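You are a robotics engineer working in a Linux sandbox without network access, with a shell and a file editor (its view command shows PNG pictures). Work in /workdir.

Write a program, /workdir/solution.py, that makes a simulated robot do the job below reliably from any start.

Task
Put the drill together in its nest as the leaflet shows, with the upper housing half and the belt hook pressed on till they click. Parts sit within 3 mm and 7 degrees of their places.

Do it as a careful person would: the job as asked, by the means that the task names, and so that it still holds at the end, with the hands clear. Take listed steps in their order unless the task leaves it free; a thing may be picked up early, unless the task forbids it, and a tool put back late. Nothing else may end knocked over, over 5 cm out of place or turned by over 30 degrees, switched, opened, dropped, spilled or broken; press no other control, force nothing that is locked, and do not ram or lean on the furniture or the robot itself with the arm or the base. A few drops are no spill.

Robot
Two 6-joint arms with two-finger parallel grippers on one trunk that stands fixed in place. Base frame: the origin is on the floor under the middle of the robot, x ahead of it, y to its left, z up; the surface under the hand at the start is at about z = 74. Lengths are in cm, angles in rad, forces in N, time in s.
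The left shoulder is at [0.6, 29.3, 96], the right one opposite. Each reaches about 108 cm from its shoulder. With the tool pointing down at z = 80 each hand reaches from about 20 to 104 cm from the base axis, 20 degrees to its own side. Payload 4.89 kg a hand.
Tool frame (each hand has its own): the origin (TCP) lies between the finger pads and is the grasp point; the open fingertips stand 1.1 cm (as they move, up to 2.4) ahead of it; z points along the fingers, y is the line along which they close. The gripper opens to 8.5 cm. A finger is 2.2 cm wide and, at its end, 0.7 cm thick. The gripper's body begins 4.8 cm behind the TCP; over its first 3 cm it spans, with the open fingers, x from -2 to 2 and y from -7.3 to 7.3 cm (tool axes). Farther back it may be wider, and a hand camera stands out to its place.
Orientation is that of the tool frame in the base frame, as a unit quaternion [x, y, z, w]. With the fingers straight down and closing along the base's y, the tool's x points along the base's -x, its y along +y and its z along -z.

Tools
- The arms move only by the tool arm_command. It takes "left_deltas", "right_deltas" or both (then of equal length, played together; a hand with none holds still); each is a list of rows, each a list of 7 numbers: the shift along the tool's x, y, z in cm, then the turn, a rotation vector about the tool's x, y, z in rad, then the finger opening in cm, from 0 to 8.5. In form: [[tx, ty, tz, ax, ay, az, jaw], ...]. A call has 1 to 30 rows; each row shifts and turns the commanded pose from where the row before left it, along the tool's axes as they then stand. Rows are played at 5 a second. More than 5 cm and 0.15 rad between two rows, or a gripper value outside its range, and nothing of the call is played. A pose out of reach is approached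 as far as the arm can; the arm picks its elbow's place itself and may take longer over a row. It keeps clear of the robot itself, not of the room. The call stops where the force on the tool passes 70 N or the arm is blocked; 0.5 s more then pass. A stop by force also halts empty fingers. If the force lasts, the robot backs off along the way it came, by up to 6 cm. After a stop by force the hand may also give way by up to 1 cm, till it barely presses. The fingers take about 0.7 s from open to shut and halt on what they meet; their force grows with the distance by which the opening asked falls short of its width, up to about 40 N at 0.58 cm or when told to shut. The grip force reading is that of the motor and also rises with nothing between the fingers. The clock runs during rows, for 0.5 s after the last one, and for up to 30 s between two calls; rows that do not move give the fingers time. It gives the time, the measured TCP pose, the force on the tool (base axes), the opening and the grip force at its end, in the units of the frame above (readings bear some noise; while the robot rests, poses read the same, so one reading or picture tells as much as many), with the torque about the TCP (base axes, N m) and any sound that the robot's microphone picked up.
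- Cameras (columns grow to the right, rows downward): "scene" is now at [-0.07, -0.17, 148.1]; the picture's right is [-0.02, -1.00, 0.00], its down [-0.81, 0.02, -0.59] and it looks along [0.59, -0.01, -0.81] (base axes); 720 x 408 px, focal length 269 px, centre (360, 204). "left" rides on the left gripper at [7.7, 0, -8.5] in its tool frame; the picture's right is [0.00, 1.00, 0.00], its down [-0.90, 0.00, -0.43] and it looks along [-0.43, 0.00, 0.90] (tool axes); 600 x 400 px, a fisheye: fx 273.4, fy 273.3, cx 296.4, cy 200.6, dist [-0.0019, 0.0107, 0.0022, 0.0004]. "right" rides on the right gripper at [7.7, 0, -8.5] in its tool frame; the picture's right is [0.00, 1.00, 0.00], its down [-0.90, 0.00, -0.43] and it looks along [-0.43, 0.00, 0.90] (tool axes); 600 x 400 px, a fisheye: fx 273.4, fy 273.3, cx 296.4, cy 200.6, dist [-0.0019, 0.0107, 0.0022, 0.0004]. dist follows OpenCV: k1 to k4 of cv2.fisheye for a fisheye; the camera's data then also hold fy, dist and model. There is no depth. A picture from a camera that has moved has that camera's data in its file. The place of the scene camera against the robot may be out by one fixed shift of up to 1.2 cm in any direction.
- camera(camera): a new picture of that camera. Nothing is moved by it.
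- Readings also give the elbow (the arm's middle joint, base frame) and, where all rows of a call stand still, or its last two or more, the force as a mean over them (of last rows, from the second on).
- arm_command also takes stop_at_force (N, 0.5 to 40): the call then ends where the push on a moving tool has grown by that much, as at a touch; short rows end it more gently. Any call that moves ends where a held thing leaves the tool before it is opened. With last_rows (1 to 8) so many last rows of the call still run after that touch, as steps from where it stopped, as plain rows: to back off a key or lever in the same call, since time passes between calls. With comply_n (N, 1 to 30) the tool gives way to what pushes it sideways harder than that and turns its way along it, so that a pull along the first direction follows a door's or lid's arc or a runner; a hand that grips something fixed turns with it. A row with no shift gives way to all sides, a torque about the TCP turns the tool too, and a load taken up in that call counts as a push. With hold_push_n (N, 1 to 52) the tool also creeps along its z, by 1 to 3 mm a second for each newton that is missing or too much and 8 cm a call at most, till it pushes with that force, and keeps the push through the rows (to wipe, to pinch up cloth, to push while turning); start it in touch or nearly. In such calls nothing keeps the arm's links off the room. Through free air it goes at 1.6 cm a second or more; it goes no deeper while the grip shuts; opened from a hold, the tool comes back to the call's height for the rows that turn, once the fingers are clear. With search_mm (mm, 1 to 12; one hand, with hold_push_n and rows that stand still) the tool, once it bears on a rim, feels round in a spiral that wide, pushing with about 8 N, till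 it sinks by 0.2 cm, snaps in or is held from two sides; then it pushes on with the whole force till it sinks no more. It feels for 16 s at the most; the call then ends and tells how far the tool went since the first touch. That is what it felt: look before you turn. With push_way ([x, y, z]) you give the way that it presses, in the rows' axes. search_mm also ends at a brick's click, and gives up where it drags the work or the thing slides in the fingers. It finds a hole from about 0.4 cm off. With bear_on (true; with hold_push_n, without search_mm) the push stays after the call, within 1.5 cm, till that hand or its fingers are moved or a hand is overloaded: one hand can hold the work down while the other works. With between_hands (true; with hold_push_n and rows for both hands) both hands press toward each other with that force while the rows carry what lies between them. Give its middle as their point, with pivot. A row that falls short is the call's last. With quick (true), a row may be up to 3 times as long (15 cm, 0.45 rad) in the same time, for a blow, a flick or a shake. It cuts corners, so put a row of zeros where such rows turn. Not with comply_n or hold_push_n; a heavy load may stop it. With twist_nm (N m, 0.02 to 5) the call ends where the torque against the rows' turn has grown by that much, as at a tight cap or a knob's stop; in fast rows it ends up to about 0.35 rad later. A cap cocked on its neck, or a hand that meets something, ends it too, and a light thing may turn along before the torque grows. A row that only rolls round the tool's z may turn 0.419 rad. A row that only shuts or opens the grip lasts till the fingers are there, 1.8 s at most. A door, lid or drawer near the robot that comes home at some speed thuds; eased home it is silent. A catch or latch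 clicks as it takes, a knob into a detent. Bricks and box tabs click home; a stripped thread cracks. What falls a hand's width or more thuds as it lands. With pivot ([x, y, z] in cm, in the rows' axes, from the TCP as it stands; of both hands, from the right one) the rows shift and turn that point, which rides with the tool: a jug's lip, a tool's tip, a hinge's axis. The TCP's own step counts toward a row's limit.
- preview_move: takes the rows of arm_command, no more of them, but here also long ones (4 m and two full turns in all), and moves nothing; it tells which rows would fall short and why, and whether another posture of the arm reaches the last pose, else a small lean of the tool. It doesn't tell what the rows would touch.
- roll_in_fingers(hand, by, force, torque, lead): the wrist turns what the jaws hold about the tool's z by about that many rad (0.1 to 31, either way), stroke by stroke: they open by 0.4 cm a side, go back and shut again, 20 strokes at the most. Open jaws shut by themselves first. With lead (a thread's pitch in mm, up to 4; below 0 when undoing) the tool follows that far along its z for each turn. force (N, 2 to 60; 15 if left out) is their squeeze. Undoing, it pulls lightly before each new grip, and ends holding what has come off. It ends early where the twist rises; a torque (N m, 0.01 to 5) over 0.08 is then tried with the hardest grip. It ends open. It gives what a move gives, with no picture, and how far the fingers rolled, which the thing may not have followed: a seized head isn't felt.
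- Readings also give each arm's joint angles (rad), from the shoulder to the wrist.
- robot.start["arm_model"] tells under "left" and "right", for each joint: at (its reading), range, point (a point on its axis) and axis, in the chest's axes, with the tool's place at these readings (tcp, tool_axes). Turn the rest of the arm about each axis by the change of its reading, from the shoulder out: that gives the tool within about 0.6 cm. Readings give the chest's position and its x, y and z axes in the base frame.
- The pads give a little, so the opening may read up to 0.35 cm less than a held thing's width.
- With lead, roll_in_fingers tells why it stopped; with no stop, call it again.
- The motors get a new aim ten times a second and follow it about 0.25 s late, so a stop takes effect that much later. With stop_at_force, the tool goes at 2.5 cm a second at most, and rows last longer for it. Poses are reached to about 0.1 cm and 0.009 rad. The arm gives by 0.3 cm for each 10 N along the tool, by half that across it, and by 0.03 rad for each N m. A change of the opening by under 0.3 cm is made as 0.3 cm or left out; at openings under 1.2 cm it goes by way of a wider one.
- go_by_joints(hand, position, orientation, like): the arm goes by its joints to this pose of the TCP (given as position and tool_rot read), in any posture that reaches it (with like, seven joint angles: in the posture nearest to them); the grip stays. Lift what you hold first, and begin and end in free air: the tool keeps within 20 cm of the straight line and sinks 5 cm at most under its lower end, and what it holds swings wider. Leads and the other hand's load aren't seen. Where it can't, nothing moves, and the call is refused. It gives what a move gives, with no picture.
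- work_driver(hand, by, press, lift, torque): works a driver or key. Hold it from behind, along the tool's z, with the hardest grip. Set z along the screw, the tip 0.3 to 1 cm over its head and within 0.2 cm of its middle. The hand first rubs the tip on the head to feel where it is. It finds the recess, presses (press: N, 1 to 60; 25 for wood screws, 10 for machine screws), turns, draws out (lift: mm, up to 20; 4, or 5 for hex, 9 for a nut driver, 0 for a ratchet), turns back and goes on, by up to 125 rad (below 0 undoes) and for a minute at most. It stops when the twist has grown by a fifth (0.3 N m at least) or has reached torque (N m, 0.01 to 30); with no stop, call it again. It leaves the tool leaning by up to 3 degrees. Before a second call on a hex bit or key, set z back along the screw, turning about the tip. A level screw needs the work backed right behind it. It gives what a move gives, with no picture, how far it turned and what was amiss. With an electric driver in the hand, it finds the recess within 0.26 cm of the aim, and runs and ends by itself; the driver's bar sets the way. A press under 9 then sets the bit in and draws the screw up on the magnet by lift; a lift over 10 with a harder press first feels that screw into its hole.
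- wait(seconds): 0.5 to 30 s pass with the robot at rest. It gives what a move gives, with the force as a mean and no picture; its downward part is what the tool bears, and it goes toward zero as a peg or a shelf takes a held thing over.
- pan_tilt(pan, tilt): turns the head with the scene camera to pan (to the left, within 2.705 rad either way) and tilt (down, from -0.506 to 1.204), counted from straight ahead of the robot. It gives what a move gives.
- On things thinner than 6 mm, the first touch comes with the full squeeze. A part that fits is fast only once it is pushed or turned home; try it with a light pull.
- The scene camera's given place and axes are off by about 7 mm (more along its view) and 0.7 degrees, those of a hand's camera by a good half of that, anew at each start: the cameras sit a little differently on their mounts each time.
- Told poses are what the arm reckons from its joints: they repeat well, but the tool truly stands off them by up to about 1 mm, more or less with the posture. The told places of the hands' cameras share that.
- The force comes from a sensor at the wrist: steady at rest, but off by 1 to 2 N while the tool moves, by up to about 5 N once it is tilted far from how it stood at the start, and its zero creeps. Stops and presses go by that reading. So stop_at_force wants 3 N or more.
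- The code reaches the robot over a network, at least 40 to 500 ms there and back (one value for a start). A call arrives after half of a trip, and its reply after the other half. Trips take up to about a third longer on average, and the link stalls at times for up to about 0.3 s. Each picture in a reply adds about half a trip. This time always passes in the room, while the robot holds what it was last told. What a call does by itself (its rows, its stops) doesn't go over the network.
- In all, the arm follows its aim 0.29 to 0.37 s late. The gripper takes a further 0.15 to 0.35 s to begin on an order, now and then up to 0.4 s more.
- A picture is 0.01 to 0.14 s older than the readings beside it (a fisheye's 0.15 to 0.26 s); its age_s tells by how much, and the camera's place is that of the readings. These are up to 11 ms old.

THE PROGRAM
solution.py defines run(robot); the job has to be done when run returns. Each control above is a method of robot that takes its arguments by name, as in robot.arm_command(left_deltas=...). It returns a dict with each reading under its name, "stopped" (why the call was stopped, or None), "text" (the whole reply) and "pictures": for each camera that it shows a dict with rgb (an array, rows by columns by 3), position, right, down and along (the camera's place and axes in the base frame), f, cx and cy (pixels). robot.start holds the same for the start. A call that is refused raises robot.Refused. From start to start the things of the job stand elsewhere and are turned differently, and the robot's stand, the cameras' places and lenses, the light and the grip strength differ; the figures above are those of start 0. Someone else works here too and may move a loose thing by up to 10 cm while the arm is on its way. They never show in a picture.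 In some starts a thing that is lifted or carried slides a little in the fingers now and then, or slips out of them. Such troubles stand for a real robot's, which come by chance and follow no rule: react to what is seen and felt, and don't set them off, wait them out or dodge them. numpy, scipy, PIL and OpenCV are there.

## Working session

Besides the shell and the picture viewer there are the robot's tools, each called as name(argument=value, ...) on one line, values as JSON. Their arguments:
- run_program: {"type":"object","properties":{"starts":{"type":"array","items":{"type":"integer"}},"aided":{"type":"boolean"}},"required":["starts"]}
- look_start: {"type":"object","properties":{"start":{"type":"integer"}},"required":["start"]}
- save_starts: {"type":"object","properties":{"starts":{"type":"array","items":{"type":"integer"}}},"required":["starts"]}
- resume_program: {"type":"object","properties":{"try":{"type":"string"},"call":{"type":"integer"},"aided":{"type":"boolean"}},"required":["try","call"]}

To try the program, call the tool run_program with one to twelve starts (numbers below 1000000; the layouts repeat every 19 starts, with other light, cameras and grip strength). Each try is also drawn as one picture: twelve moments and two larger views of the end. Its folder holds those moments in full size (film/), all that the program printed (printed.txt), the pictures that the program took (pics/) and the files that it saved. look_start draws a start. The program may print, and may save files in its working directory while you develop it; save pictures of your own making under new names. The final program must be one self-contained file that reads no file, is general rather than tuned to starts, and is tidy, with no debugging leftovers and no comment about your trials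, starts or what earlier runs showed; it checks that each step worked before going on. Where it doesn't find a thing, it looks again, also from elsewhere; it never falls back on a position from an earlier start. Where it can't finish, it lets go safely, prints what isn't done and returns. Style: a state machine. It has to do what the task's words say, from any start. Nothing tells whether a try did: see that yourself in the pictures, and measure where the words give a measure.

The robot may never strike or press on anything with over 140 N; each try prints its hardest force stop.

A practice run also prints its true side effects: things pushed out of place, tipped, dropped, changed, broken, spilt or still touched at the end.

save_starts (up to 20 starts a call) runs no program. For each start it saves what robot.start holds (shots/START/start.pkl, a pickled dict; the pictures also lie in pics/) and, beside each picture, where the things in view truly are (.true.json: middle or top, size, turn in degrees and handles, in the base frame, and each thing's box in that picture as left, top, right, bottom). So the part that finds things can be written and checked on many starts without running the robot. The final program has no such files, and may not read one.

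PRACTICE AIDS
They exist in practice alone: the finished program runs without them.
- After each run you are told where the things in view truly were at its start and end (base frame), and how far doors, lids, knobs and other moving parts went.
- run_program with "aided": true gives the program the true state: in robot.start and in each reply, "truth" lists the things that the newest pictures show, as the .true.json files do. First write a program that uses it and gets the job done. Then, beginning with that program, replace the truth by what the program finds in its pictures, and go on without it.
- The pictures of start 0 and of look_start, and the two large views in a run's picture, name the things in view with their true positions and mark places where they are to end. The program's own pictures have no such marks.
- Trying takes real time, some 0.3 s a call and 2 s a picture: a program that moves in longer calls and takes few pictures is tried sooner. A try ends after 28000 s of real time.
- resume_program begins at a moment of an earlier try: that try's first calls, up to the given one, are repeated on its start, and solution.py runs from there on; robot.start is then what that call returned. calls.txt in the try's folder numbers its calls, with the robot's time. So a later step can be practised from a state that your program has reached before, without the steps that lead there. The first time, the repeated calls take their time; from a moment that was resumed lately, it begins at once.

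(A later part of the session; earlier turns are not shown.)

```bash
cd /workdir && cat src/c_vision.py src/e_arms.py
```

```text
# ----------------------------------------------------------------------------
# Pictures, and fitting shapes to their edges.
# ----------------------------------------------------------------------------

TOOL_IN_CAMERA = inverse(pose_of((7.7, 0, -8.5), np.array(
    [[0, 1, 0], unit([-0.9022, 0, -0.4313]), unit([-0.4313, 0, 0.9022])]).T))
OPPONENT = np.float32([[0.33, 0.34, 0.33], [0.6, -0.6, 0], [0.3, 0.3, -0.6]])


class Mount:
    """Where a hand's camera truly sits, relative to where it is told to be, and the
    small shift that makes this arm's readings agree with the other's."""

    def __init__(self):
        self.pose = np.eye(4)
        self.bias = np.zeros(3)
        self.rays = None


class View:
    """One picture of a hand's fisheye camera."""

    def __init__(self, picture, mount, opening):
        self.rgb, self.mount, self.opening = picture["rgb"], mount, opening
        u, _, vt = np.linalg.svd(np.array([picture[k] for k in ("right", "down", "along")]))
        self.reading = pose_of(picture["position"], (u @ vt).T)
        self.focal = np.float32([picture["f"], picture.get("fy", picture["f"])])
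        self.centre = np.float32([picture["cx"], picture["cy"]])
        self.distortion = np.float32(picture.get("dist", np.zeros(4)))
        self.cache = {}

    @property
    def told(self):
        return shift(*self.mount.bias) @ self.reading

    @property
    def tool(self):
        return self.told @ TOOL_IN_CAMERA

    @property
    def camera(self):
        return self.told @ self.mount.pose

    @property
    def eye(self):
        return self.camera[:3, 3]

    def image_of(self, local):
        """The pixels of points given in the camera's frame."""
        off_axis = np.hypot(local[..., 0], local[..., 1]) + 1e-9
        angle = np.arctan2(off_axis, local[..., 2])
        k, square = self.distortion, angle * angle
        bent = angle * (1 + square * (k[0] + square * (k[1] + square * (k[2] + square * k[3]))))
        return local[..., :2] * (bent / off_axis)[..., None] * self.focal + self.centre

    def pixels(self, points):
        return self.image_of(carry(inverse(self.camera), points))

    def local_rays(self):
        """The direction of each pixel in the camera's frame."""
        if self.mount.rays is None:
            flat = (np.indices(self.rgb.shape[1::-1]).T - self.centre) / self.focal
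            bent = np.linalg.norm(flat, axis=-1, keepdims=True) + 1e-9
            angle, k = bent, self.distortion
            for _ in range(6):
                square = angle * angle
                angle = bent / (1 + square * (k[0] + square * (k[1] + square * (k[2] + square * k[3]))))
            self.mount.rays = np.float32(np.concatenate([flat / bent * np.sin(angle), np.cos(angle)], -1))
        return self.mount.rays

    @staticmethod
    def sample(image, pixels, blend=cv2.INTER_LINEAR):
        """The image's values at an array of pixels; 0 outside the image."""
        flat = pixels.reshape(-1, 2).astype(np.float32)
        count = len(flat)
        grid = np.zeros((count // 512 + 1, 512, 2), np.float32)
        grid.reshape(-1, 2)[:count] = flat
        values = cv2.remap(image, grid, None, blend)
        return values.reshape(-1, *image.shape[2:])[:count].reshape(pixels.shape[:-1] + image.shape[2:])

    def remembered(self, key, make):
        if key not in self.cache:
            self.cache[key] = make()
        return self.cache[key]

    def lit(self):
        """The mask of pixels within the lens's circle."""
        def make():
            mask = np.zeros(self.rgb.shape[:2], np.uint8)
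            cv2.circle(mask, tuple(int(c) for c in self.centre), 296, 1, -1)
            mask[:2] = mask[-2:] = mask[:, :2] = mask[:, -2:] = 0
            return mask
        return self.remembered("lit", make)

    def outline(self, solids, pose, grow):
        """The mask of pixels that the solids cover."""
        mask = np.zeros(self.rgb.shape[:2], np.uint8)
        for solid in solids:
            ends = np.array([e[:2] for e in solid.edges])
            points = np.concatenate([ends[:, 0] + t * (ends[:, 1] - ends[:, 0]) for t in (0, 0.5, 1)])
            pixels = self.pixels(carry(pose, points)).clip(-2000, 2000)
            cv2.fillConvexPoly(mask, cv2.convexHull(np.int32(pixels * 8)), 1, shift=3)
        return cv2.dilate(mask, np.ones((2 * grow + 1,) * 2, np.uint8))

    def free(self):
        """The mask of pixels that the hand does not cover."""
        def make():
            return self.lit() & (1 - self.outline(hand_solids(self.opening), self.tool, 2))
        return self.remembered(("free", self.mount.pose.round(2).tobytes()), make)

    def gradients(self, blur):
        """The gradients of brightness and of two colour differences, along u and v."""
        def make():
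            image = cv2.GaussianBlur(self.rgb.astype(np.float32) @ OPPONENT.T, (0, 0), blur)
            return [cv2.Scharr(image, -1, *way) / 32 for way in ((1, 0), (0, 1))]
        return self.remembered(("gradients", blur), make)

    def edge_fields(self):
        """The cosine and sine of twice the gradient's direction, fading off the edges."""
        def make():
            gu, gv = self.gradients(0.7)
            cos, sin = (gu * gu - gv * gv).sum(2), 2 * (gu * gv).sum(2)
            ridge = cv2.dilate(np.hypot(cos, sin), np.ones((3, 3), np.uint8)) + 16
            return cos / ridge, sin / ridge
        return self.remembered("edges", make)

    def edge_strength(self, pixels, normals, blur):
        """How strong an edge across the given normals is at the pixels."""
        gu, gv = (self.sample(g, pixels) for g in self.gradients(blur))
        nu, nv = normals[..., :1].astype(np.float32), normals[..., 1:].astype(np.float32)
        across, along = gu * nu + gv * nv, gv * nu - gu * nv
        return np.sqrt((across * across - along * along).sum(-1).clip(0))


class Body:
    """A shape at a pose in the base frame, or in the tool frame if it is held."""

    def __init__(self, shape, pose, held=False, name=None):
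        self.shape, self.pose, self.held, self.name = shape, np.array(pose), held, name

    def pose_in(self, view):
        return view.tool @ self.pose if self.held else self.pose

    @property
    def position(self):
        return self.pose[:3, 3]

    @property
    def middle(self):
        return carry(self.pose, self.shape.middle)

    def lowest(self):
        return carry(self.pose, self.shape.corners)[:, 2].min()


def unhidden(view, points, others):
    """Which points in the base frame none of the other bodies hides in the view."""
    clear = np.ones(len(points), bool)
    eye = view.eye
    sight = unit(points - eye)
    for other in others:
        pose = other.pose_in(view)
        towards = pose[:3, 3] - eye
        near = clear & (np.linalg.norm(np.cross(sight, towards), axis=1) < other.shape.radius)
        if near.any():
            back = inverse(pose)
            clear[near] = ~other.shape.hides(carry(back, points[near]), carry(back, eye))
    return clear


def edges_in_view(view, body, others=()):
    """The indices of the body's edge points that the view shows."""
    pose = body.pose_in(view)
    seen = body.shape.edges_seen(carry(inverse(pose), view.eye))
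    points = carry(pose, body.shape.points[seen])
    mask = view.lit() if body.name == "fingers" else view.free()
    inside = view.sample(mask, view.pixels(points), cv2.INTER_NEAREST) > 0
    seen, points = seen[inside], points[inside]
    return seen[unhidden(view, points, [o for o in others if o is not body])]


def edge_geometry(view, pose, shape, seen):
    """For edge points: their places, pixels, normals in the picture, and the
    gradient in space of their pixel along that normal."""
    points = carry(pose, shape.points[seen])
    moved = view.pixels(points + np.vstack([np.zeros(3), 0.01 * np.eye(3)])[:, None])
    slopes = (moved[1:] - moved[0]) / 0.01
    tangents = np.einsum("nk,knj->nj", shape.tangents[seen] @ pose[:3, :3].T, slopes)
    normals = unit(tangents)[:, ::-1] * [1, -1]
    return points, moved[0], normals, np.einsum("knj,nj->nk", slopes, normals)


def edge_offsets(view, pixels, normals, reach):
    """How far along each normal the likeliest edge lies, and how sure that is."""
    blur = 0.7 if reach < 5 else 1.2
    step = max(0.5, reach / 12)
    along = np.arange(-reach - step, reach + 1.5 * step, step)
    strength = view.edge_strength(pixels[:, None] + along[:, None] * normals[:, None],
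                                  normals[:, None], blur)
    before, middle, after = strength[:, :-2], strength[:, 1:-1], strength[:, 2:]
    peak = (middle >= before) & (middle > after)
    merit = peak * middle / (middle + 12) * np.exp(-(along[1:-1] / reach) ** 2)
    best = merit.argmax(1)
    rows = np.arange(len(best))
    a, b, c = before[rows, best], middle[rows, best], after[rows, best]
    offsets = along[1:-1][best] + step * 0.5 * (a - c) / np.minimum(a - 2 * b + c, -1e-6)
    return offsets, peak[rows, best] * b * b / (b * b + 25)


def fit(views, bodies, leeways, reaches=(4, 3, 2, 2, 1.5), others=(), mounts=(), priors=None):
    """Move the bodies, and the given camera mounts, till their edges lie on those in
    the views. leeways and priors tell how far each body may be from which pose."""
    priors = priors or [b.pose.copy() for b in bodies]
    spread = np.concatenate(list(leeways) + [leeway(0.6, 0.6, 0.7, 0.7)] * len(mounts))
    stiffness = 1 / np.maximum(spread, 1e-5) ** 2
    seen = {}
    for round_, reach in enumerate(reaches):
        rows, misses, weights = [], [], []
        for (i, body), (j, view) in itertools.product(enumerate(bodies), enumerate(views)):
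            if round_ % 3 == 0:
                seen[i, j] = edges_in_view(view, body, list(others) + list(bodies))
            if len(seen[i, j]) < 4:
                continue
            pose = body.pose_in(view)
            points, pixels, normals, slopes = edge_geometry(view, pose, body.shape, seen[i, j])
            offsets, sure = edge_offsets(view, pixels, normals, reach)
            row = np.zeros((len(points), len(spread)))
            frame = view.tool[:3, :3] if body.held else np.eye(3)
            row[:, 6 * i:6 * i + 6] = np.c_[slopes @ frame, np.cross(points - pose[:3, 3], slopes) @ frame]
            if view.mount in mounts:
                k = 6 * (len(bodies) + list(mounts).index(view.mount))
                frame = view.told[:3, :3]
                row[:, k:k + 6] = -np.c_[slopes @ frame, np.cross(points - view.eye, slopes) @ frame]
            rows.append(row)
            misses.append(offsets)
            weights.append(sure * 0.5)
        if not rows:
            return
        rows, misses, weights = np.vstack(rows), np.concatenate(misses), np.concatenate(weights)
        drift = np.concatenate([step_between(p, b.pose) for p, b in zip(priors, bodies)]
                               + [step_between(np.eye(4), m.pose) for m in mounts])
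        step = np.zeros(len(spread))
        for scale in (0.7 * reach, 0.4 * reach, 0.3 * reach):
            weight = weights / (1 + ((misses - rows @ step) / scale) ** 2) ** 2
            step = np.linalg.solve((rows.T * weight) @ rows + np.diag(stiffness),
                                   rows.T @ (weight * misses) - stiffness * drift)
        for thing, change in zip(list(bodies) + list(mounts), step.reshape(-1, 6)):
            thing.pose = nudged(thing.pose, change)

# ----------------------------------------------------------------------------
# The arms: reach, clearance and moves.
# ----------------------------------------------------------------------------

CRUISE = TABLE + 7.5    # Nothing that lies or stands loose on the table is higher.
DOWN = pose_of(rotation=np.diag([-1.0, 1.0, -1.0]))
OPEN = 8.5


class Setback(Exception):
    """Something did not go as planned."""


def gap(a, b, most):
    """The clearance between two bodies, up to `most`."""
    if np.linalg.norm(a.position - b.position) > a.shape.radius + b.shape.radius + most:
        return most
    relative = inverse(b.pose) @ a.pose
    most = b.shape.gap_to(carry(relative, a.shape.probes), most)
    return a.shape.gap_to(carry(inverse(relative), b.shape.probes), most)


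def clearance(body, obstacles, most):
    """The clearance of a body from the table and the obstacles, up to `most`."""
    least = min(most, body.lowest() - TABLE)
    for obstacle in obstacles:
        if least <= 0:
            break
        least = gap(body, obstacle, least)
    return least


def hand_at(pose, opening):
    return Body(hand_shape(round(opening, 1)), pose)


class Posture:
    """How an arm stands for a pose of its tool, with the elbow up."""

    UPPER, FORE, WRIST, TOOL, OFFSET = 42.5, 39.2, 10.0, 24.2, 13.4

    def __init__(self, side, pose):
        base = np.array([6.0, 42.0 * side, 96.0])
        wrist = pose[:3, 3] - self.TOOL * pose[:3, 2]
        distance = max(np.linalg.norm((wrist - base)[:2]), self.OFFSET)
        self.pan = heading(wrist - base) + side * np.degrees(np.arcsin(self.OFFSET / distance))
        outward, across = turn("z", self.pan)[:3, :2].T
        link = unit(np.cross(pose[:3, 2], across))
        knuckle = wrist - self.WRIST * link
        span = np.hypot((knuckle - base) @ outward, knuckle[2] - base[2])
        cos = (span ** 2 - self.UPPER ** 2 - self.FORE ** 2) / (2 * self.UPPER * self.FORE)
        self.bend = np.degrees(np.arccos(np.clip(cos, -1, 1)))
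        self.roll = np.degrees(np.arctan2(-link @ pose[:3, 1], -link @ pose[:3, 0]))
        self.joints = np.array([wrist, knuckle, knuckle + side * 12.7 * across])
        self.possible = distance > 28 and 16 < self.bend < 150 and abs(self.roll) < 168


class Arm:
    """One arm with its gripper and camera. Poses are those that the camera tells."""

    def __init__(self, robot, name, readings):
        self.robot, self.name, self.readings = robot, name, readings
        self.side = 1 if name == "left" else -1
        self.mount = Mount()
        self.offset = np.zeros(6)
        self.jaw = OPEN
        self.load = None
        self.heard = ""

    def reading(self, key):
        return np.array(self.readings[f"{self.name}_{key}"], float)

    def told_pose(self):
        return pose_of(self.reading("position"),
                       Rotation.from_quat(self.reading("tool_rot")).as_matrix())

    @property
    def pose(self):
        return shift(*self.mount.bias) @ nudged(self.told_pose(), self.offset)

    @property
    def width(self):
        return float(np.clip(self.reading("grip_width"), 0, OPEN))

    @property
    def force(self):
        return self.reading("ft_force")

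    def view_of(self, picture):
        view = View(picture, self.mount, self.width)
        self.offset = step_between(self.told_pose(), view.reading @ TOOL_IN_CAMERA)
        return view

    def look(self):
        return self.view_of(self.robot.camera(camera=self.name)["pictures"][self.name])

    def posture(self, pose):
        return Posture(self.side, pose)

    def play(self, rows, **options):
        """Play rows of shift and turn; tells why they were stopped, if they were."""
        rows = [[float(v) for v in row] + [float(self.jaw)] for row in rows]
        for first in range(0, len(rows), 30):
            reply = self.robot.arm_command(**{f"{self.name}_deltas": rows[first:first + 30]}, **options)
            self.readings.update(reply)
            self.heard += reply["text"]
            if reply["stopped"]:
                return reply["stopped"]
        return None

    def move(self, *waypoints, stride=4.5, rest=2, **options):
        """Go straight from waypoint to waypoint."""
        rows, here = [], self.pose
        for waypoint in waypoints:
            distance, angle = apart(here, waypoint)
            for pose in between(here, waypoint, int(max(distance / stride, angle / 8)) + 1):
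                rows.append(step_between(np.eye(4), inverse(here) @ pose))
                here = pose
        return self.play(rows + [np.zeros(6)] * rest, **options)

    def settle(self, target):
        """Creep up on a target close by. The arm moves in steps of about 1 mm and half
        a degree, so the demands are eased from try to try."""
        for ease in (1.0, 1.2, 1.4, 1.7, 2.0):
            step = step_between(self.pose, target)
            if np.linalg.norm(step[:2]) < 0.04 * ease and abs(step[3:]).max() < 0.004 * ease:
                return
            self.move(nudged(self.pose, 0.7 * step), rest=1)

    def set_jaw(self, opening):
        self.jaw = float(np.clip(opening, 0, OPEN))
        self.play([np.zeros(6)] * 4)

    def bodies_at(self, pose):
        """The hand and its load at a pose of the tool."""
        bodies = [hand_at(pose, max(self.width, self.jaw))]
        return bodies + ([Body(self.load.shape, pose @ self.load.pose)] if self.load else [])

    def ease(self, pose):
        """0 for a pose that the arm takes at ease, less for one at the end of its reach."""
        posture = self.posture(pose)
        if not posture.possible:
            return -np.inf
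        return -0.02 * max(0, 45 - posture.bend) - 0.001 * abs(posture.roll) - 0.001 * abs(posture.pan)

    def stands_clear(self, pose, obstacles):
        posture = self.posture(pose)
        return posture.possible and all(
            o.shape.gap_to(carry(inverse(o.pose), posture.joints), 8) >= 8 for o in obstacles)

    def can_be_at(self, pose, obstacles, margin):
        return (self.stands_clear(pose, obstacles)
                and all(clearance(b, obstacles, margin) >= margin for b in self.bodies_at(pose)))

    def lift_needed(self, pose, floor):
        """How far a pose has to rise for hand and load to be above a height."""
        lowest = min(body.lowest() for body in self.bodies_at(pose))
        return max(0.0, floor - lowest)

    def routes(self, start, target):
        """Ways to a target, the shortest first: up, across and down again."""
        for floor in (CRUISE, CRUISE + 5, CRUISE + 11, CRUISE + 21):
            first, last = (shift(z=self.lift_needed(p, floor)) @ p for p in (start, target))
            middle = shift(*(first[:3, 3] + last[:3, 3]) / 2)
            halves = sum(self.posture(p).roll for p in (first, last)) / 2
            across = [[]]
            for back in (0, 12):
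                place = shift(x=-back) @ middle @ DOWN
                place = place @ turn("z", halves - self.posture(place).roll)
                across.append([shift(z=self.lift_needed(place, floor)) @ place])
            for via in across:
                yield [first, *via, last, target]

    def route_to(self, target, obstacles):
        start = self.pose
        for route in self.routes(start, target):
            poses = [route[0]]
            for a, b in zip(route[:-2], route[1:-1]):
                distance, angle = apart(a, b)
                poses += between(a, b, int(max(distance / 2.5, angle / 12)) + 1)
            rolls = [self.posture(p).roll for p in poses]
            if abs(np.diff(rolls)).max() < 60 and all(self.can_be_at(p, obstacles, 0.8) for p in poses[1:]):
                return route
        return None

    def travel(self, target, obstacles):
        route = self.route_to(target, obstacles)
        if route is None:
            raise Setback(f"the {self.name} arm has no free way")
        stopped = self.move(*route)
        if stopped or apart(self.pose, target)[0] > 1.0:
            raise Setback(f"the {self.name} arm did not arrive: {stopped}")
```

```bash
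cd /workdir && cat src/f_parts.py src/g_plans.py
```

```text
# ----------------------------------------------------------------------------
# The parts, and what is known of the table.
# ----------------------------------------------------------------------------

SAME = np.eye(4)
HOUSING_IN_NEST = shift(-0.85, 0.35, 4.8)


class Handle:
    """A box within a part, by whose opposite faces it can be taken. axes names the
    directions in which the fingers may close, and final those that do for putting it in."""

    def __init__(self, xs, ys, zs, axes, final="", yaw=0.0):
        self.pose = shift(*np.mean([xs, ys, zs], axis=1)) @ turn("z", yaw)
        self.half = np.ptp([xs, ys, zs], axis=1) / 2
        self.axes, self.final = axes, final


class Part(Body):
    """A part of the drill. Its axes are those of the housing once it is put in.
    goal: its place in the housing; travel: how far it goes down into that place;
    rests: other ways in which it can lie; twins: half turns that leave it the same;
    proud: how far it may stand above its place until it is pressed home."""

    def __init__(self, name, shape, goal=(0, 0, 0), travel=0.0, handles=(), rests=(), twins="", proud=0.0):
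        super().__init__(shape, SAME, name=name)
        self.goal, self.travel, self.handles = shift(*goal), travel, handles
        self.proud = proud
        self.rests = [SAME, *rests]
        self.twins = [SAME, *(turn(axis, 180) for axis in twins)]
        self.found = self.seated = False
        self.last_seen = None
        self.tries = 0

    def lost(self, place):
        self.found, self.seated, self.last_seen = False, False, place

    @property
    def small(self):
        return self.shape.radius < 5

    def lies_at(self, pose):
        """Take a measured pose. The drive unit is round, so its roll is left out."""
        if self.name == "drive unit":
            across = unit(np.cross(UP, pose[:3, 0]))
            pose = pose_of(pose[:3, 3], np.c_[pose[:3, 0], across, np.cross(pose[:3, 0], across)])
        self.pose, self.found = pose, True
        self.pose = shift(z=max(0.0, TABLE - self.lowest())) @ pose


def drill_parts():
    """The parts in the order of the leaflet."""
    sides = [turn("x", 90), turn("y", 90)]
    grip = about(2.03, -1.45), about(0.9, -1.6)
    return [
        Part("lower housing half", lower_half_shape(), (0, 0, 0), 4.0,
             [Handle(*grip, (-0.9, 0), "x", "x", yaw=-13)]),
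        Part("drive unit", drive_shape(), (5.58, 6.87, 0), 2.6,
             [Handle((1.3, 3.3), about(2.45), about(0.9), "y", "y"),
              Handle((-2.9, -0.9), about(2.25), about(0.9), "y")]),
        Part("speed trigger", trigger_shape(), (0.445, 1.64, 0), 1.0,
             [Handle((-2.25, -0.22), about(1.32), about(0.93), "yz", "y"),
              Handle((-2.25, 2.2), (-0.66, 1.05), about(0.45), "x")],
             [turn("x", 90), turn("x", -90), turn("x", 180), turn("y", -90)]),
        Part("motor controller", controller_shape(), (-1.635, -2.76, 0), 1.0,
             [Handle(about(1.0), about(1.7), about(0.88), "xyz", "x")], sides + [turn("x", 180)], "z"),
        Part("terminal block", terminal_shape(), (-0.575, -8.755, 0), 1.4,
             [Handle(about(1.76), about(0.63), about(1.37), "xyz", "y")], sides, "xyz"),
        Part("lamp module", lamp_shape(), (2.915, -8.45, 0), 1.0,
             [Handle(about(0.53), about(0.675), about(0.92), "xyz", "y")], sides, "xyz"),
        Part("gear selector", selector_shape(), (1.845, 9.86, 0), 0.9,
             [Handle(about(1.175), (-0.45, 0), about(0.85), "xz", "x"),
              Handle(about(0.56), about(0.45), about(0.28), "y")],
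             sides + [turn("x", -90), turn("x", -127)], "y"),
        Part("reversing bar", bar_shape(), (-0.385, 3.93, 0), 2.8,
             [Handle(about(0.49), about(0.29), (1.0, 2.74), "xy", "x"),
              Handle(about(0.49), about(0.29), (-2.74, -1.0), "xy", "x")], sides, "xyz"),
        Part("upper housing half", upper_half_shape(), (0, 0, 0), 2.9,
             [Handle(*grip, (0, 1.1), "x", "x", yaw=-13)], proud=0.3),
        Part("belt hook", hook_shape(), (0.105, -6.78, 4.7), 0.6,
             [Handle(about(0.84), (-2.86, -1.38), (-0.7, 0.6), "xz", "x"),
              Handle(about(0.7), about(2.86), about(0.3), "y")],
             [turn("y", 90), turn("y", -90), turn("x", 180)], proud=0.3)]


def lying(shape, rest, floor):
    """The pose of a shape that lies on a floor with its middle over the origin."""
    pose = rest @ shift(*-shape.middle)
    return shift(z=floor - carry(pose, shape.corners)[:, 2].min()) @ pose


def guesses_near(shape, rests, place, floor, spread, yaws=(-180, 180)):
    """Poses on a grid around a place, in each rest and turned every way."""
    step = 1.5 * coarseness(shape)
    offsets = step * np.arange(-np.ceil(spread / step), np.ceil(spread / step) + 1)
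    turns = np.arange(*yaws, np.degrees(2 * step / np.linalg.norm(shape.high - shape.low)))
    poses = np.array([turn("z", a) @ lying(shape, rest, floor) for rest in rests for a in turns])
    places = np.array([shift(place[0] + x, place[1] + y) for x in offsets for y in offsets
                       if np.hypot(x, y) < spread + step / 2])
    return (places[:, None] @ poses).reshape(-1, 4, 4)


class Scene:
    """The fixtures, the leaflet and the parts, as far as they have been seen."""

    def __init__(self):
        self.fixture = Part("nest", fixture_shape())
        self.leaflet = Part("leaflet", leaflet_shape())
        self.parts = drill_parts()
        self.lower, self.drive, self.upper, self.hook = (self.parts[i] for i in (0, 1, 8, 9))

    def goal_of(self, part):
        housing = self.fixture.pose @ HOUSING_IN_NEST if part is self.lower else self.lower.pose
        return housing @ part.goal

    def bodies(self, *but):
        return [b for b in (self.fixture, self.leaflet, *self.parts) if b.found and b not in but]

    def loose(self, *but):
        return [p for p in self.parts if p.found and not p.seated and p not in but]

    def floor_at(self, part, place):
        """The height of the table, the plate or the housing under a place."""
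        if self.lower.found and part is not self.lower and part.small:
            local = carry(inverse(self.lower.pose), place) * (1, 1, 0) - 0.5 * UP
            if self.lower.shape.gap_to(local[None], 1) < 0:
                return self.lower.position[2] - 0.6
        local = carry(inverse(self.fixture.pose), place)
        for xs, ys, top, _ in PLATES:
            if xs[0] < local[0] < xs[1] and ys[0] < local[1] < ys[1]:
                return TABLE + top
        return TABLE

    @staticmethod
    def showing(backdrops, place, count):
        """The backdrops of the views that show a place best."""
        points = place + np.vstack([np.eye(3), -np.eye(3)[:2]])

        def worth(backdrop):
            view = backdrop.view
            distances = np.linalg.norm(points - view.eye, axis=1)
            ranges = view.sample(backdrop.ranges * backdrop.plain, view.pixels(points), cv2.INTER_NEAREST)
            return ((ranges > distances - 0.5) / distances).mean()
        return [b for b in sorted(backdrops, key=worth, reverse=True)[:count] if worth(b) > 0]

    def match_at(self, part, place, spread, backdrops):
        """The best match of a part that lies about a place. Lying flat counts as
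        likelier than leaning on something."""
        shape, others = part.shape, self.bodies(part)
        guesses = guesses_near(shape, part.rests, place, self.floor_at(part, place), spread)
        leaning = locate(shape, guesses, backdrops, others, leeway(9, 0.5, 10, 90))
        if not part.small:
            return leaning
        place = carry(leaning.pose, shape.middle)
        guesses = guesses_near(shape, part.rests, place, self.floor_at(part, place), 0.5)
        flat = locate(shape, guesses, backdrops, others, leeway(9, 0.04, 0.3, 90))
        return flat if flat.merit > leaning.merit - 0.1 * abs(leaning.merit) else leaning

    def backdrops(self, part, views):
        return [Backdrop(view, self.bodies(part)) for view in views]

    def search(self, part, views):
        """Matches of a part anywhere in the views, the best first."""
        backdrops = self.backdrops(part, views)
        size = part.shape.high - part.shape.low
        plane = shift(z=min(size.min() / 2, 2) + 0.6) @ self.fixture.pose
        places = likely_places(part.shape, backdrops, plane, 8 if part.small else 3)
        if part.last_seen is not None:
            floor = self.floor_at(part, part.last_seen)
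            if floor > TABLE + 1:
                places += likely_places(part.shape, backdrops, shift(z=floor - TABLE - 0.6) @ plane, 4)
        matches = [self.match_at(part, place, 0.4 + 0.17 * size.max(), best)
                   for place in places if (best := self.showing(backdrops, place, 3))]
        return sorted((m for m in matches if m.quality > 0.15), key=lambda match: -match.merit)

    def review(self, views, *but):
        """Give up for lost the loose parts that the views do not show where they were."""
        for part in self.loose(*but):
            near = [view for view in views if np.linalg.norm(view.eye - part.middle) < 32]
            if near:
                match = self.match_of(part, part.pose, near)
                if match.share > 0.5 and match.quality < 0:
                    part.lost(part.middle)

    def find_fixture(self, views):
        guesses = guesses_near(self.fixture.shape, [SAME], (68, -10), TABLE, 42)
        return locate(self.fixture.shape, guesses, [Backdrop(view, []) for view in views], [],
                      leeway(9, 0.3, 0.3, 90))

    def find_leaflet(self, views):
        """The leaflet stands behind the nest and faces it."""
        guesses = guesses_near(self.leaflet.shape, [SAME], (0, 29), 0, 24, (-40, 40))
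        backdrops = [Backdrop(view, [self.fixture]) for view in views]
        return locate(self.leaflet.shape, self.fixture.pose @ guesses, backdrops, [self.fixture],
                      leeway(9, 0.1, 0.1, 90))

    def match_of(self, part, pose, views):
        """How well the views agree with a part at a pose."""
        middle = carry(pose, part.shape.middle)
        return Match(pose, [Evidence(backdrop, part.shape, middle, part.shape.radius + 1)
                            for backdrop in self.backdrops(part, views)])
# ----------------------------------------------------------------------------
# Planning how to take a part and where to put it.
# ----------------------------------------------------------------------------

APPROACH = 2.5      # The last stretch to a part goes along the fingers.
ROOM_FOR_DRILL = Shape([box((-7, 14.5), (4, 10.5), (-5, 5), "orange"), box((-5, 5), (-10.5, 4), (-5, 5), "orange")],
                       spacing=1.0, patch=1.0)
LET_GO = 0.7        # How much wider than a part the fingers open to let it go.


class Grip:
    """A pose of the tool in a part's frame, with the width between the pads."""

    def __init__(self, pose, width, worth, final):
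        self.pose, self.width, self.worth, self.final = pose, width, worth, final
        self.tips = carry(pose, [(x, y * (width / 2 + 1), finger_reach(width)) for x in (-1.1, 1.1) for y in (-1, 1)])


@functools.lru_cache(maxsize=None)
def grips_on(part):
    """The grips whose pads cover enough of a handle's faces."""
    grips = []
    for handle in part.handles:
        for name, sign, pitch in itertools.product(handle.axes, (1, -1), range(0, 360, 15)):
            axis = "xyz".index(name)
            closing, along = sign * np.eye(3)[axis], np.eye(3)[axis - 1]
            turned = pose_of(rotation=np.c_[np.cross(closing, along), closing, along]) @ turn("y", pitch)
            face = (np.indices((11, 11, 11)).reshape(3, -1).T - 5) / 5.5
            x, _, z = (face[face[:, axis] == 0] * handle.half @ turned[:3, :3]).T
            width, area = 2 * handle.half[axis], 4 * handle.half.prod() / handle.half[axis]
            asides = (0, 0.4, -0.4, 0.7, -0.7, 1.0, -1.0) if part.small else (0,)
            for aside, tip in itertools.product(asides, np.arange(z.min(), z.max() + 0.5, 0.12)):
                held = (abs(x - aside) < 1.1) & (z < tip) & (z > tip - 3)
                if area * held.mean() > (0.14 if part.small else 0.9):
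                    worth = np.log(min(area * held.mean(), 2.5)) - 0.5 * abs(aside) - 0.05 * abs(tip)
                    pose = handle.pose @ turned @ shift(aside, 0, tip - finger_reach(width))
                    grips.append(Grip(pose, width, worth, name in handle.final))
    return grips


class Plan:
    """An arm takes a part by a grip and brings it to a target pose."""

    def __init__(self, arm, part, grip, opening, target, final):
        self.arm, self.part, self.grip, self.opening = arm, part, grip, opening
        self.target, self.final = target, final

    def tool_at_target(self):
        return self.target @ inverse(self.arm.load.pose)

    def height_left(self):
        return self.arm.pose[2, 3] - self.tool_at_target()[2, 3]


class Planner:
    """Finds the plans that keep hands and parts clear of everything else."""

    def __init__(self, scene, arms):
        self.scene, self.arms = scene, arms

    @staticmethod
    def fits(arm, tools, opening, obstacles, margin):
        return (all(arm.stands_clear(tool, obstacles) for tool in (tools[0], shift(z=9) @ tools[0]))
                and all(clearance(hand_at(tool, opening), obstacles, margin) >= margin for tool in tools))

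    def opening_for(self, arm, pose, grip, obstacles, margin):
        """The opening with which the arm can get at a part, if there is one."""
        tool = pose @ grip.pose
        before = tool @ shift(z=-APPROACH)
        if not self.fits(arm, [tool], grip.width, obstacles, min(margin, 0.12)):
            return None
        for extra in (1.6, 0.8):
            way = [tool @ shift(z=-margin), before, *(shift(z=z) @ p for p in (tool, before) for z in (2, 4.5))]
            if self.fits(arm, way, grip.width + extra, obstacles, margin):
                return grip.width + extra
        return None

    def can_put(self, arm, tool, grip, obstacles, margin):
        way = [shift(z=z) @ tool for z in (0, 1.5, 3.5, 6)]
        return self.fits(arm, way, grip.width + LET_GO, obstacles, margin)

    def candidates(self, part, pose, target, final):
        """The grips that point downward at both ends of a move, the best first."""
        grips = [g for g in grips_on(part) if g.final or not final]
        poses, tips = np.array([g.pose for g in grips]), np.array([g.tips for g in grips])
        worth = np.array([g.worth for g in grips])
        for place, limit, cost in ((pose, 65, 0.012), (target, 32 if final else 65, 0.05 if final else 0.012)):
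            tools = place @ poses
            lean = np.degrees(np.arccos(-tools[:, 2, 2].clip(-1, 1)))
            floor = Body(part.shape, place).lowest() - (0 if place is target else 0.5)
            if final and place is target and part.small:
                floor = max(floor, self.scene.lower.position[2])
            bad = (lean > limit) | (abs(tools[:, 2, 1]) > 0.55) | (carry(place, tips)[..., 2].min(1) < floor + 0.08)
            worth = np.where(bad, -np.inf, worth - cost * lean)
        return [(worth[i], grips[i]) for i in np.argsort(-worth) if np.isfinite(worth[i])]

    def best(self, part, pose, targets, final, obstacles):
        """The best plan that brings a part from a pose to one of the targets."""
        options = [(worth + arm.ease(pose @ grip.pose) + arm.ease(target @ grip.pose), arm, grip, target)
                   for target in targets for worth, grip in self.candidates(part, pose, target, final)
                   for arm in self.arms]
        options = sorted((o for o in options if np.isfinite(o[0])), key=lambda o: -o[0])
        opening_for = functools.lru_cache(maxsize=None)(
            lambda arm, grip, margin: self.opening_for(arm, pose, grip, obstacles, margin))
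        for margin, slack in ((0.4, 0.8), (0.15, 9)):
            for worth, arm, grip, target in options:
                if worth < options[0][0] - slack:
                    break
                if opening_for(arm, grip, margin) and self.can_put(arm, target @ grip.pose, grip, obstacles, 0.07):
                    return Plan(arm, part, grip, opening_for(arm, grip, margin), target, final)
        return None

    def direct(self, part, pose, obstacles):
        """A plan that puts a part straight into its place."""
        return self.best(part, pose, [self.scene.goal_of(part) @ twin for twin in part.twins], True, obstacles)

    def room_for_drill(self):
        return Body(ROOM_FOR_DRILL, self.scene.fixture.pose @ HOUSING_IN_NEST)

    def free_spots(self, part, rest, obstacles):
        """Poses on the bare table with room for the hand all round, the handiest first."""
        frame = self.scene.fixture.pose
        room = 4.5 if part.small else 3.0
        places = carry(frame, np.stack(np.meshgrid(*(np.arange(a + 9, b - 9, 3.0) for a, b in BENCH), [0]), -1))
        places = [p for p in places.reshape(-1, 3)
                  if all(np.isfinite(arm.ease(shift(*p[:2], TABLE + 2) @ DOWN)) for arm in self.arms)]
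        places.sort(key=lambda p: np.linalg.norm(p[:2] - (50, 0)) + 0.4 * np.linalg.norm(p - part.position))
        for place in places:
            poses = [shift(*place[:2]) @ turn("z", yaw) @ lying(part.shape, rest, TABLE) for yaw in range(0, 360, 45)]
            poses = [p for p in poses
                     if all(gap(Body(part.shape, p), o, room) >= room for o in [*obstacles, self.room_for_drill()])]
            if poses:
                yield poses

    def aside(self, part, obstacles):
        """A plan that lays a part on a free spot, set upright or nearer to it if it can."""
        for rest in rests_towards_upright(part, part.pose):
            for spots in itertools.islice(self.free_spots(part, rest, obstacles), 0, 12, 4):
                plan = self.best(part, part.pose, spots, False, obstacles)
                if plan:
                    return plan
        return None

    def for_part(self, part, final, obstacles):
        return (final and self.direct(part, part.pose, obstacles)) or self.aside(part, obstacles)

    def blocker(self, part, final):
        """The loose part without which there would be a plan for this one."""
        near = sorted(self.scene.loose(part), key=lambda other: gap(part, other, 8))
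        return next((other for other in near if gap(part, other, 8) < 8
                     and self.for_part(part, final, self.scene.bodies(part, other))), None)

    def spot_for_load(self, plan):
        """A free spot on which an arm can lay down what it holds."""
        arm, obstacles = plan.arm, self.scene.bodies()
        for rest in rests_towards_upright(plan.part, arm.pose @ arm.load.pose):
            for spots in itertools.islice(self.free_spots(plan.part, rest, obstacles), 8):
                for spot in sorted(spots, key=lambda s: -arm.ease(s @ inverse(arm.load.pose))):
                    if self.can_put(arm, spot @ inverse(arm.load.pose), plan.grip, obstacles, 0.02):
                        return spot
        return None


def rests_towards_upright(part, pose):
    """The rests that a part can be given in one move, the most upright first."""
    up = pose[2, :3]
    rests = [rest @ twin for rest in part.rests for twin in part.twins]
    if part.name == "drive unit":
        return [turn("y", -2.8)]
    upright = max(part.twins, key=lambda twin: twin[2, :3] @ up)
    near = sorted((r for r in rests if r[2, :3] @ up > -0.25),
                  key=lambda r: -(r[2, :3] @ upright[2, :3] + 0.3 * r[2, :3] @ up))
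    return near[:1] + [r for r in near[1:] if r[2, :3] @ up > 0.85][:1]
```

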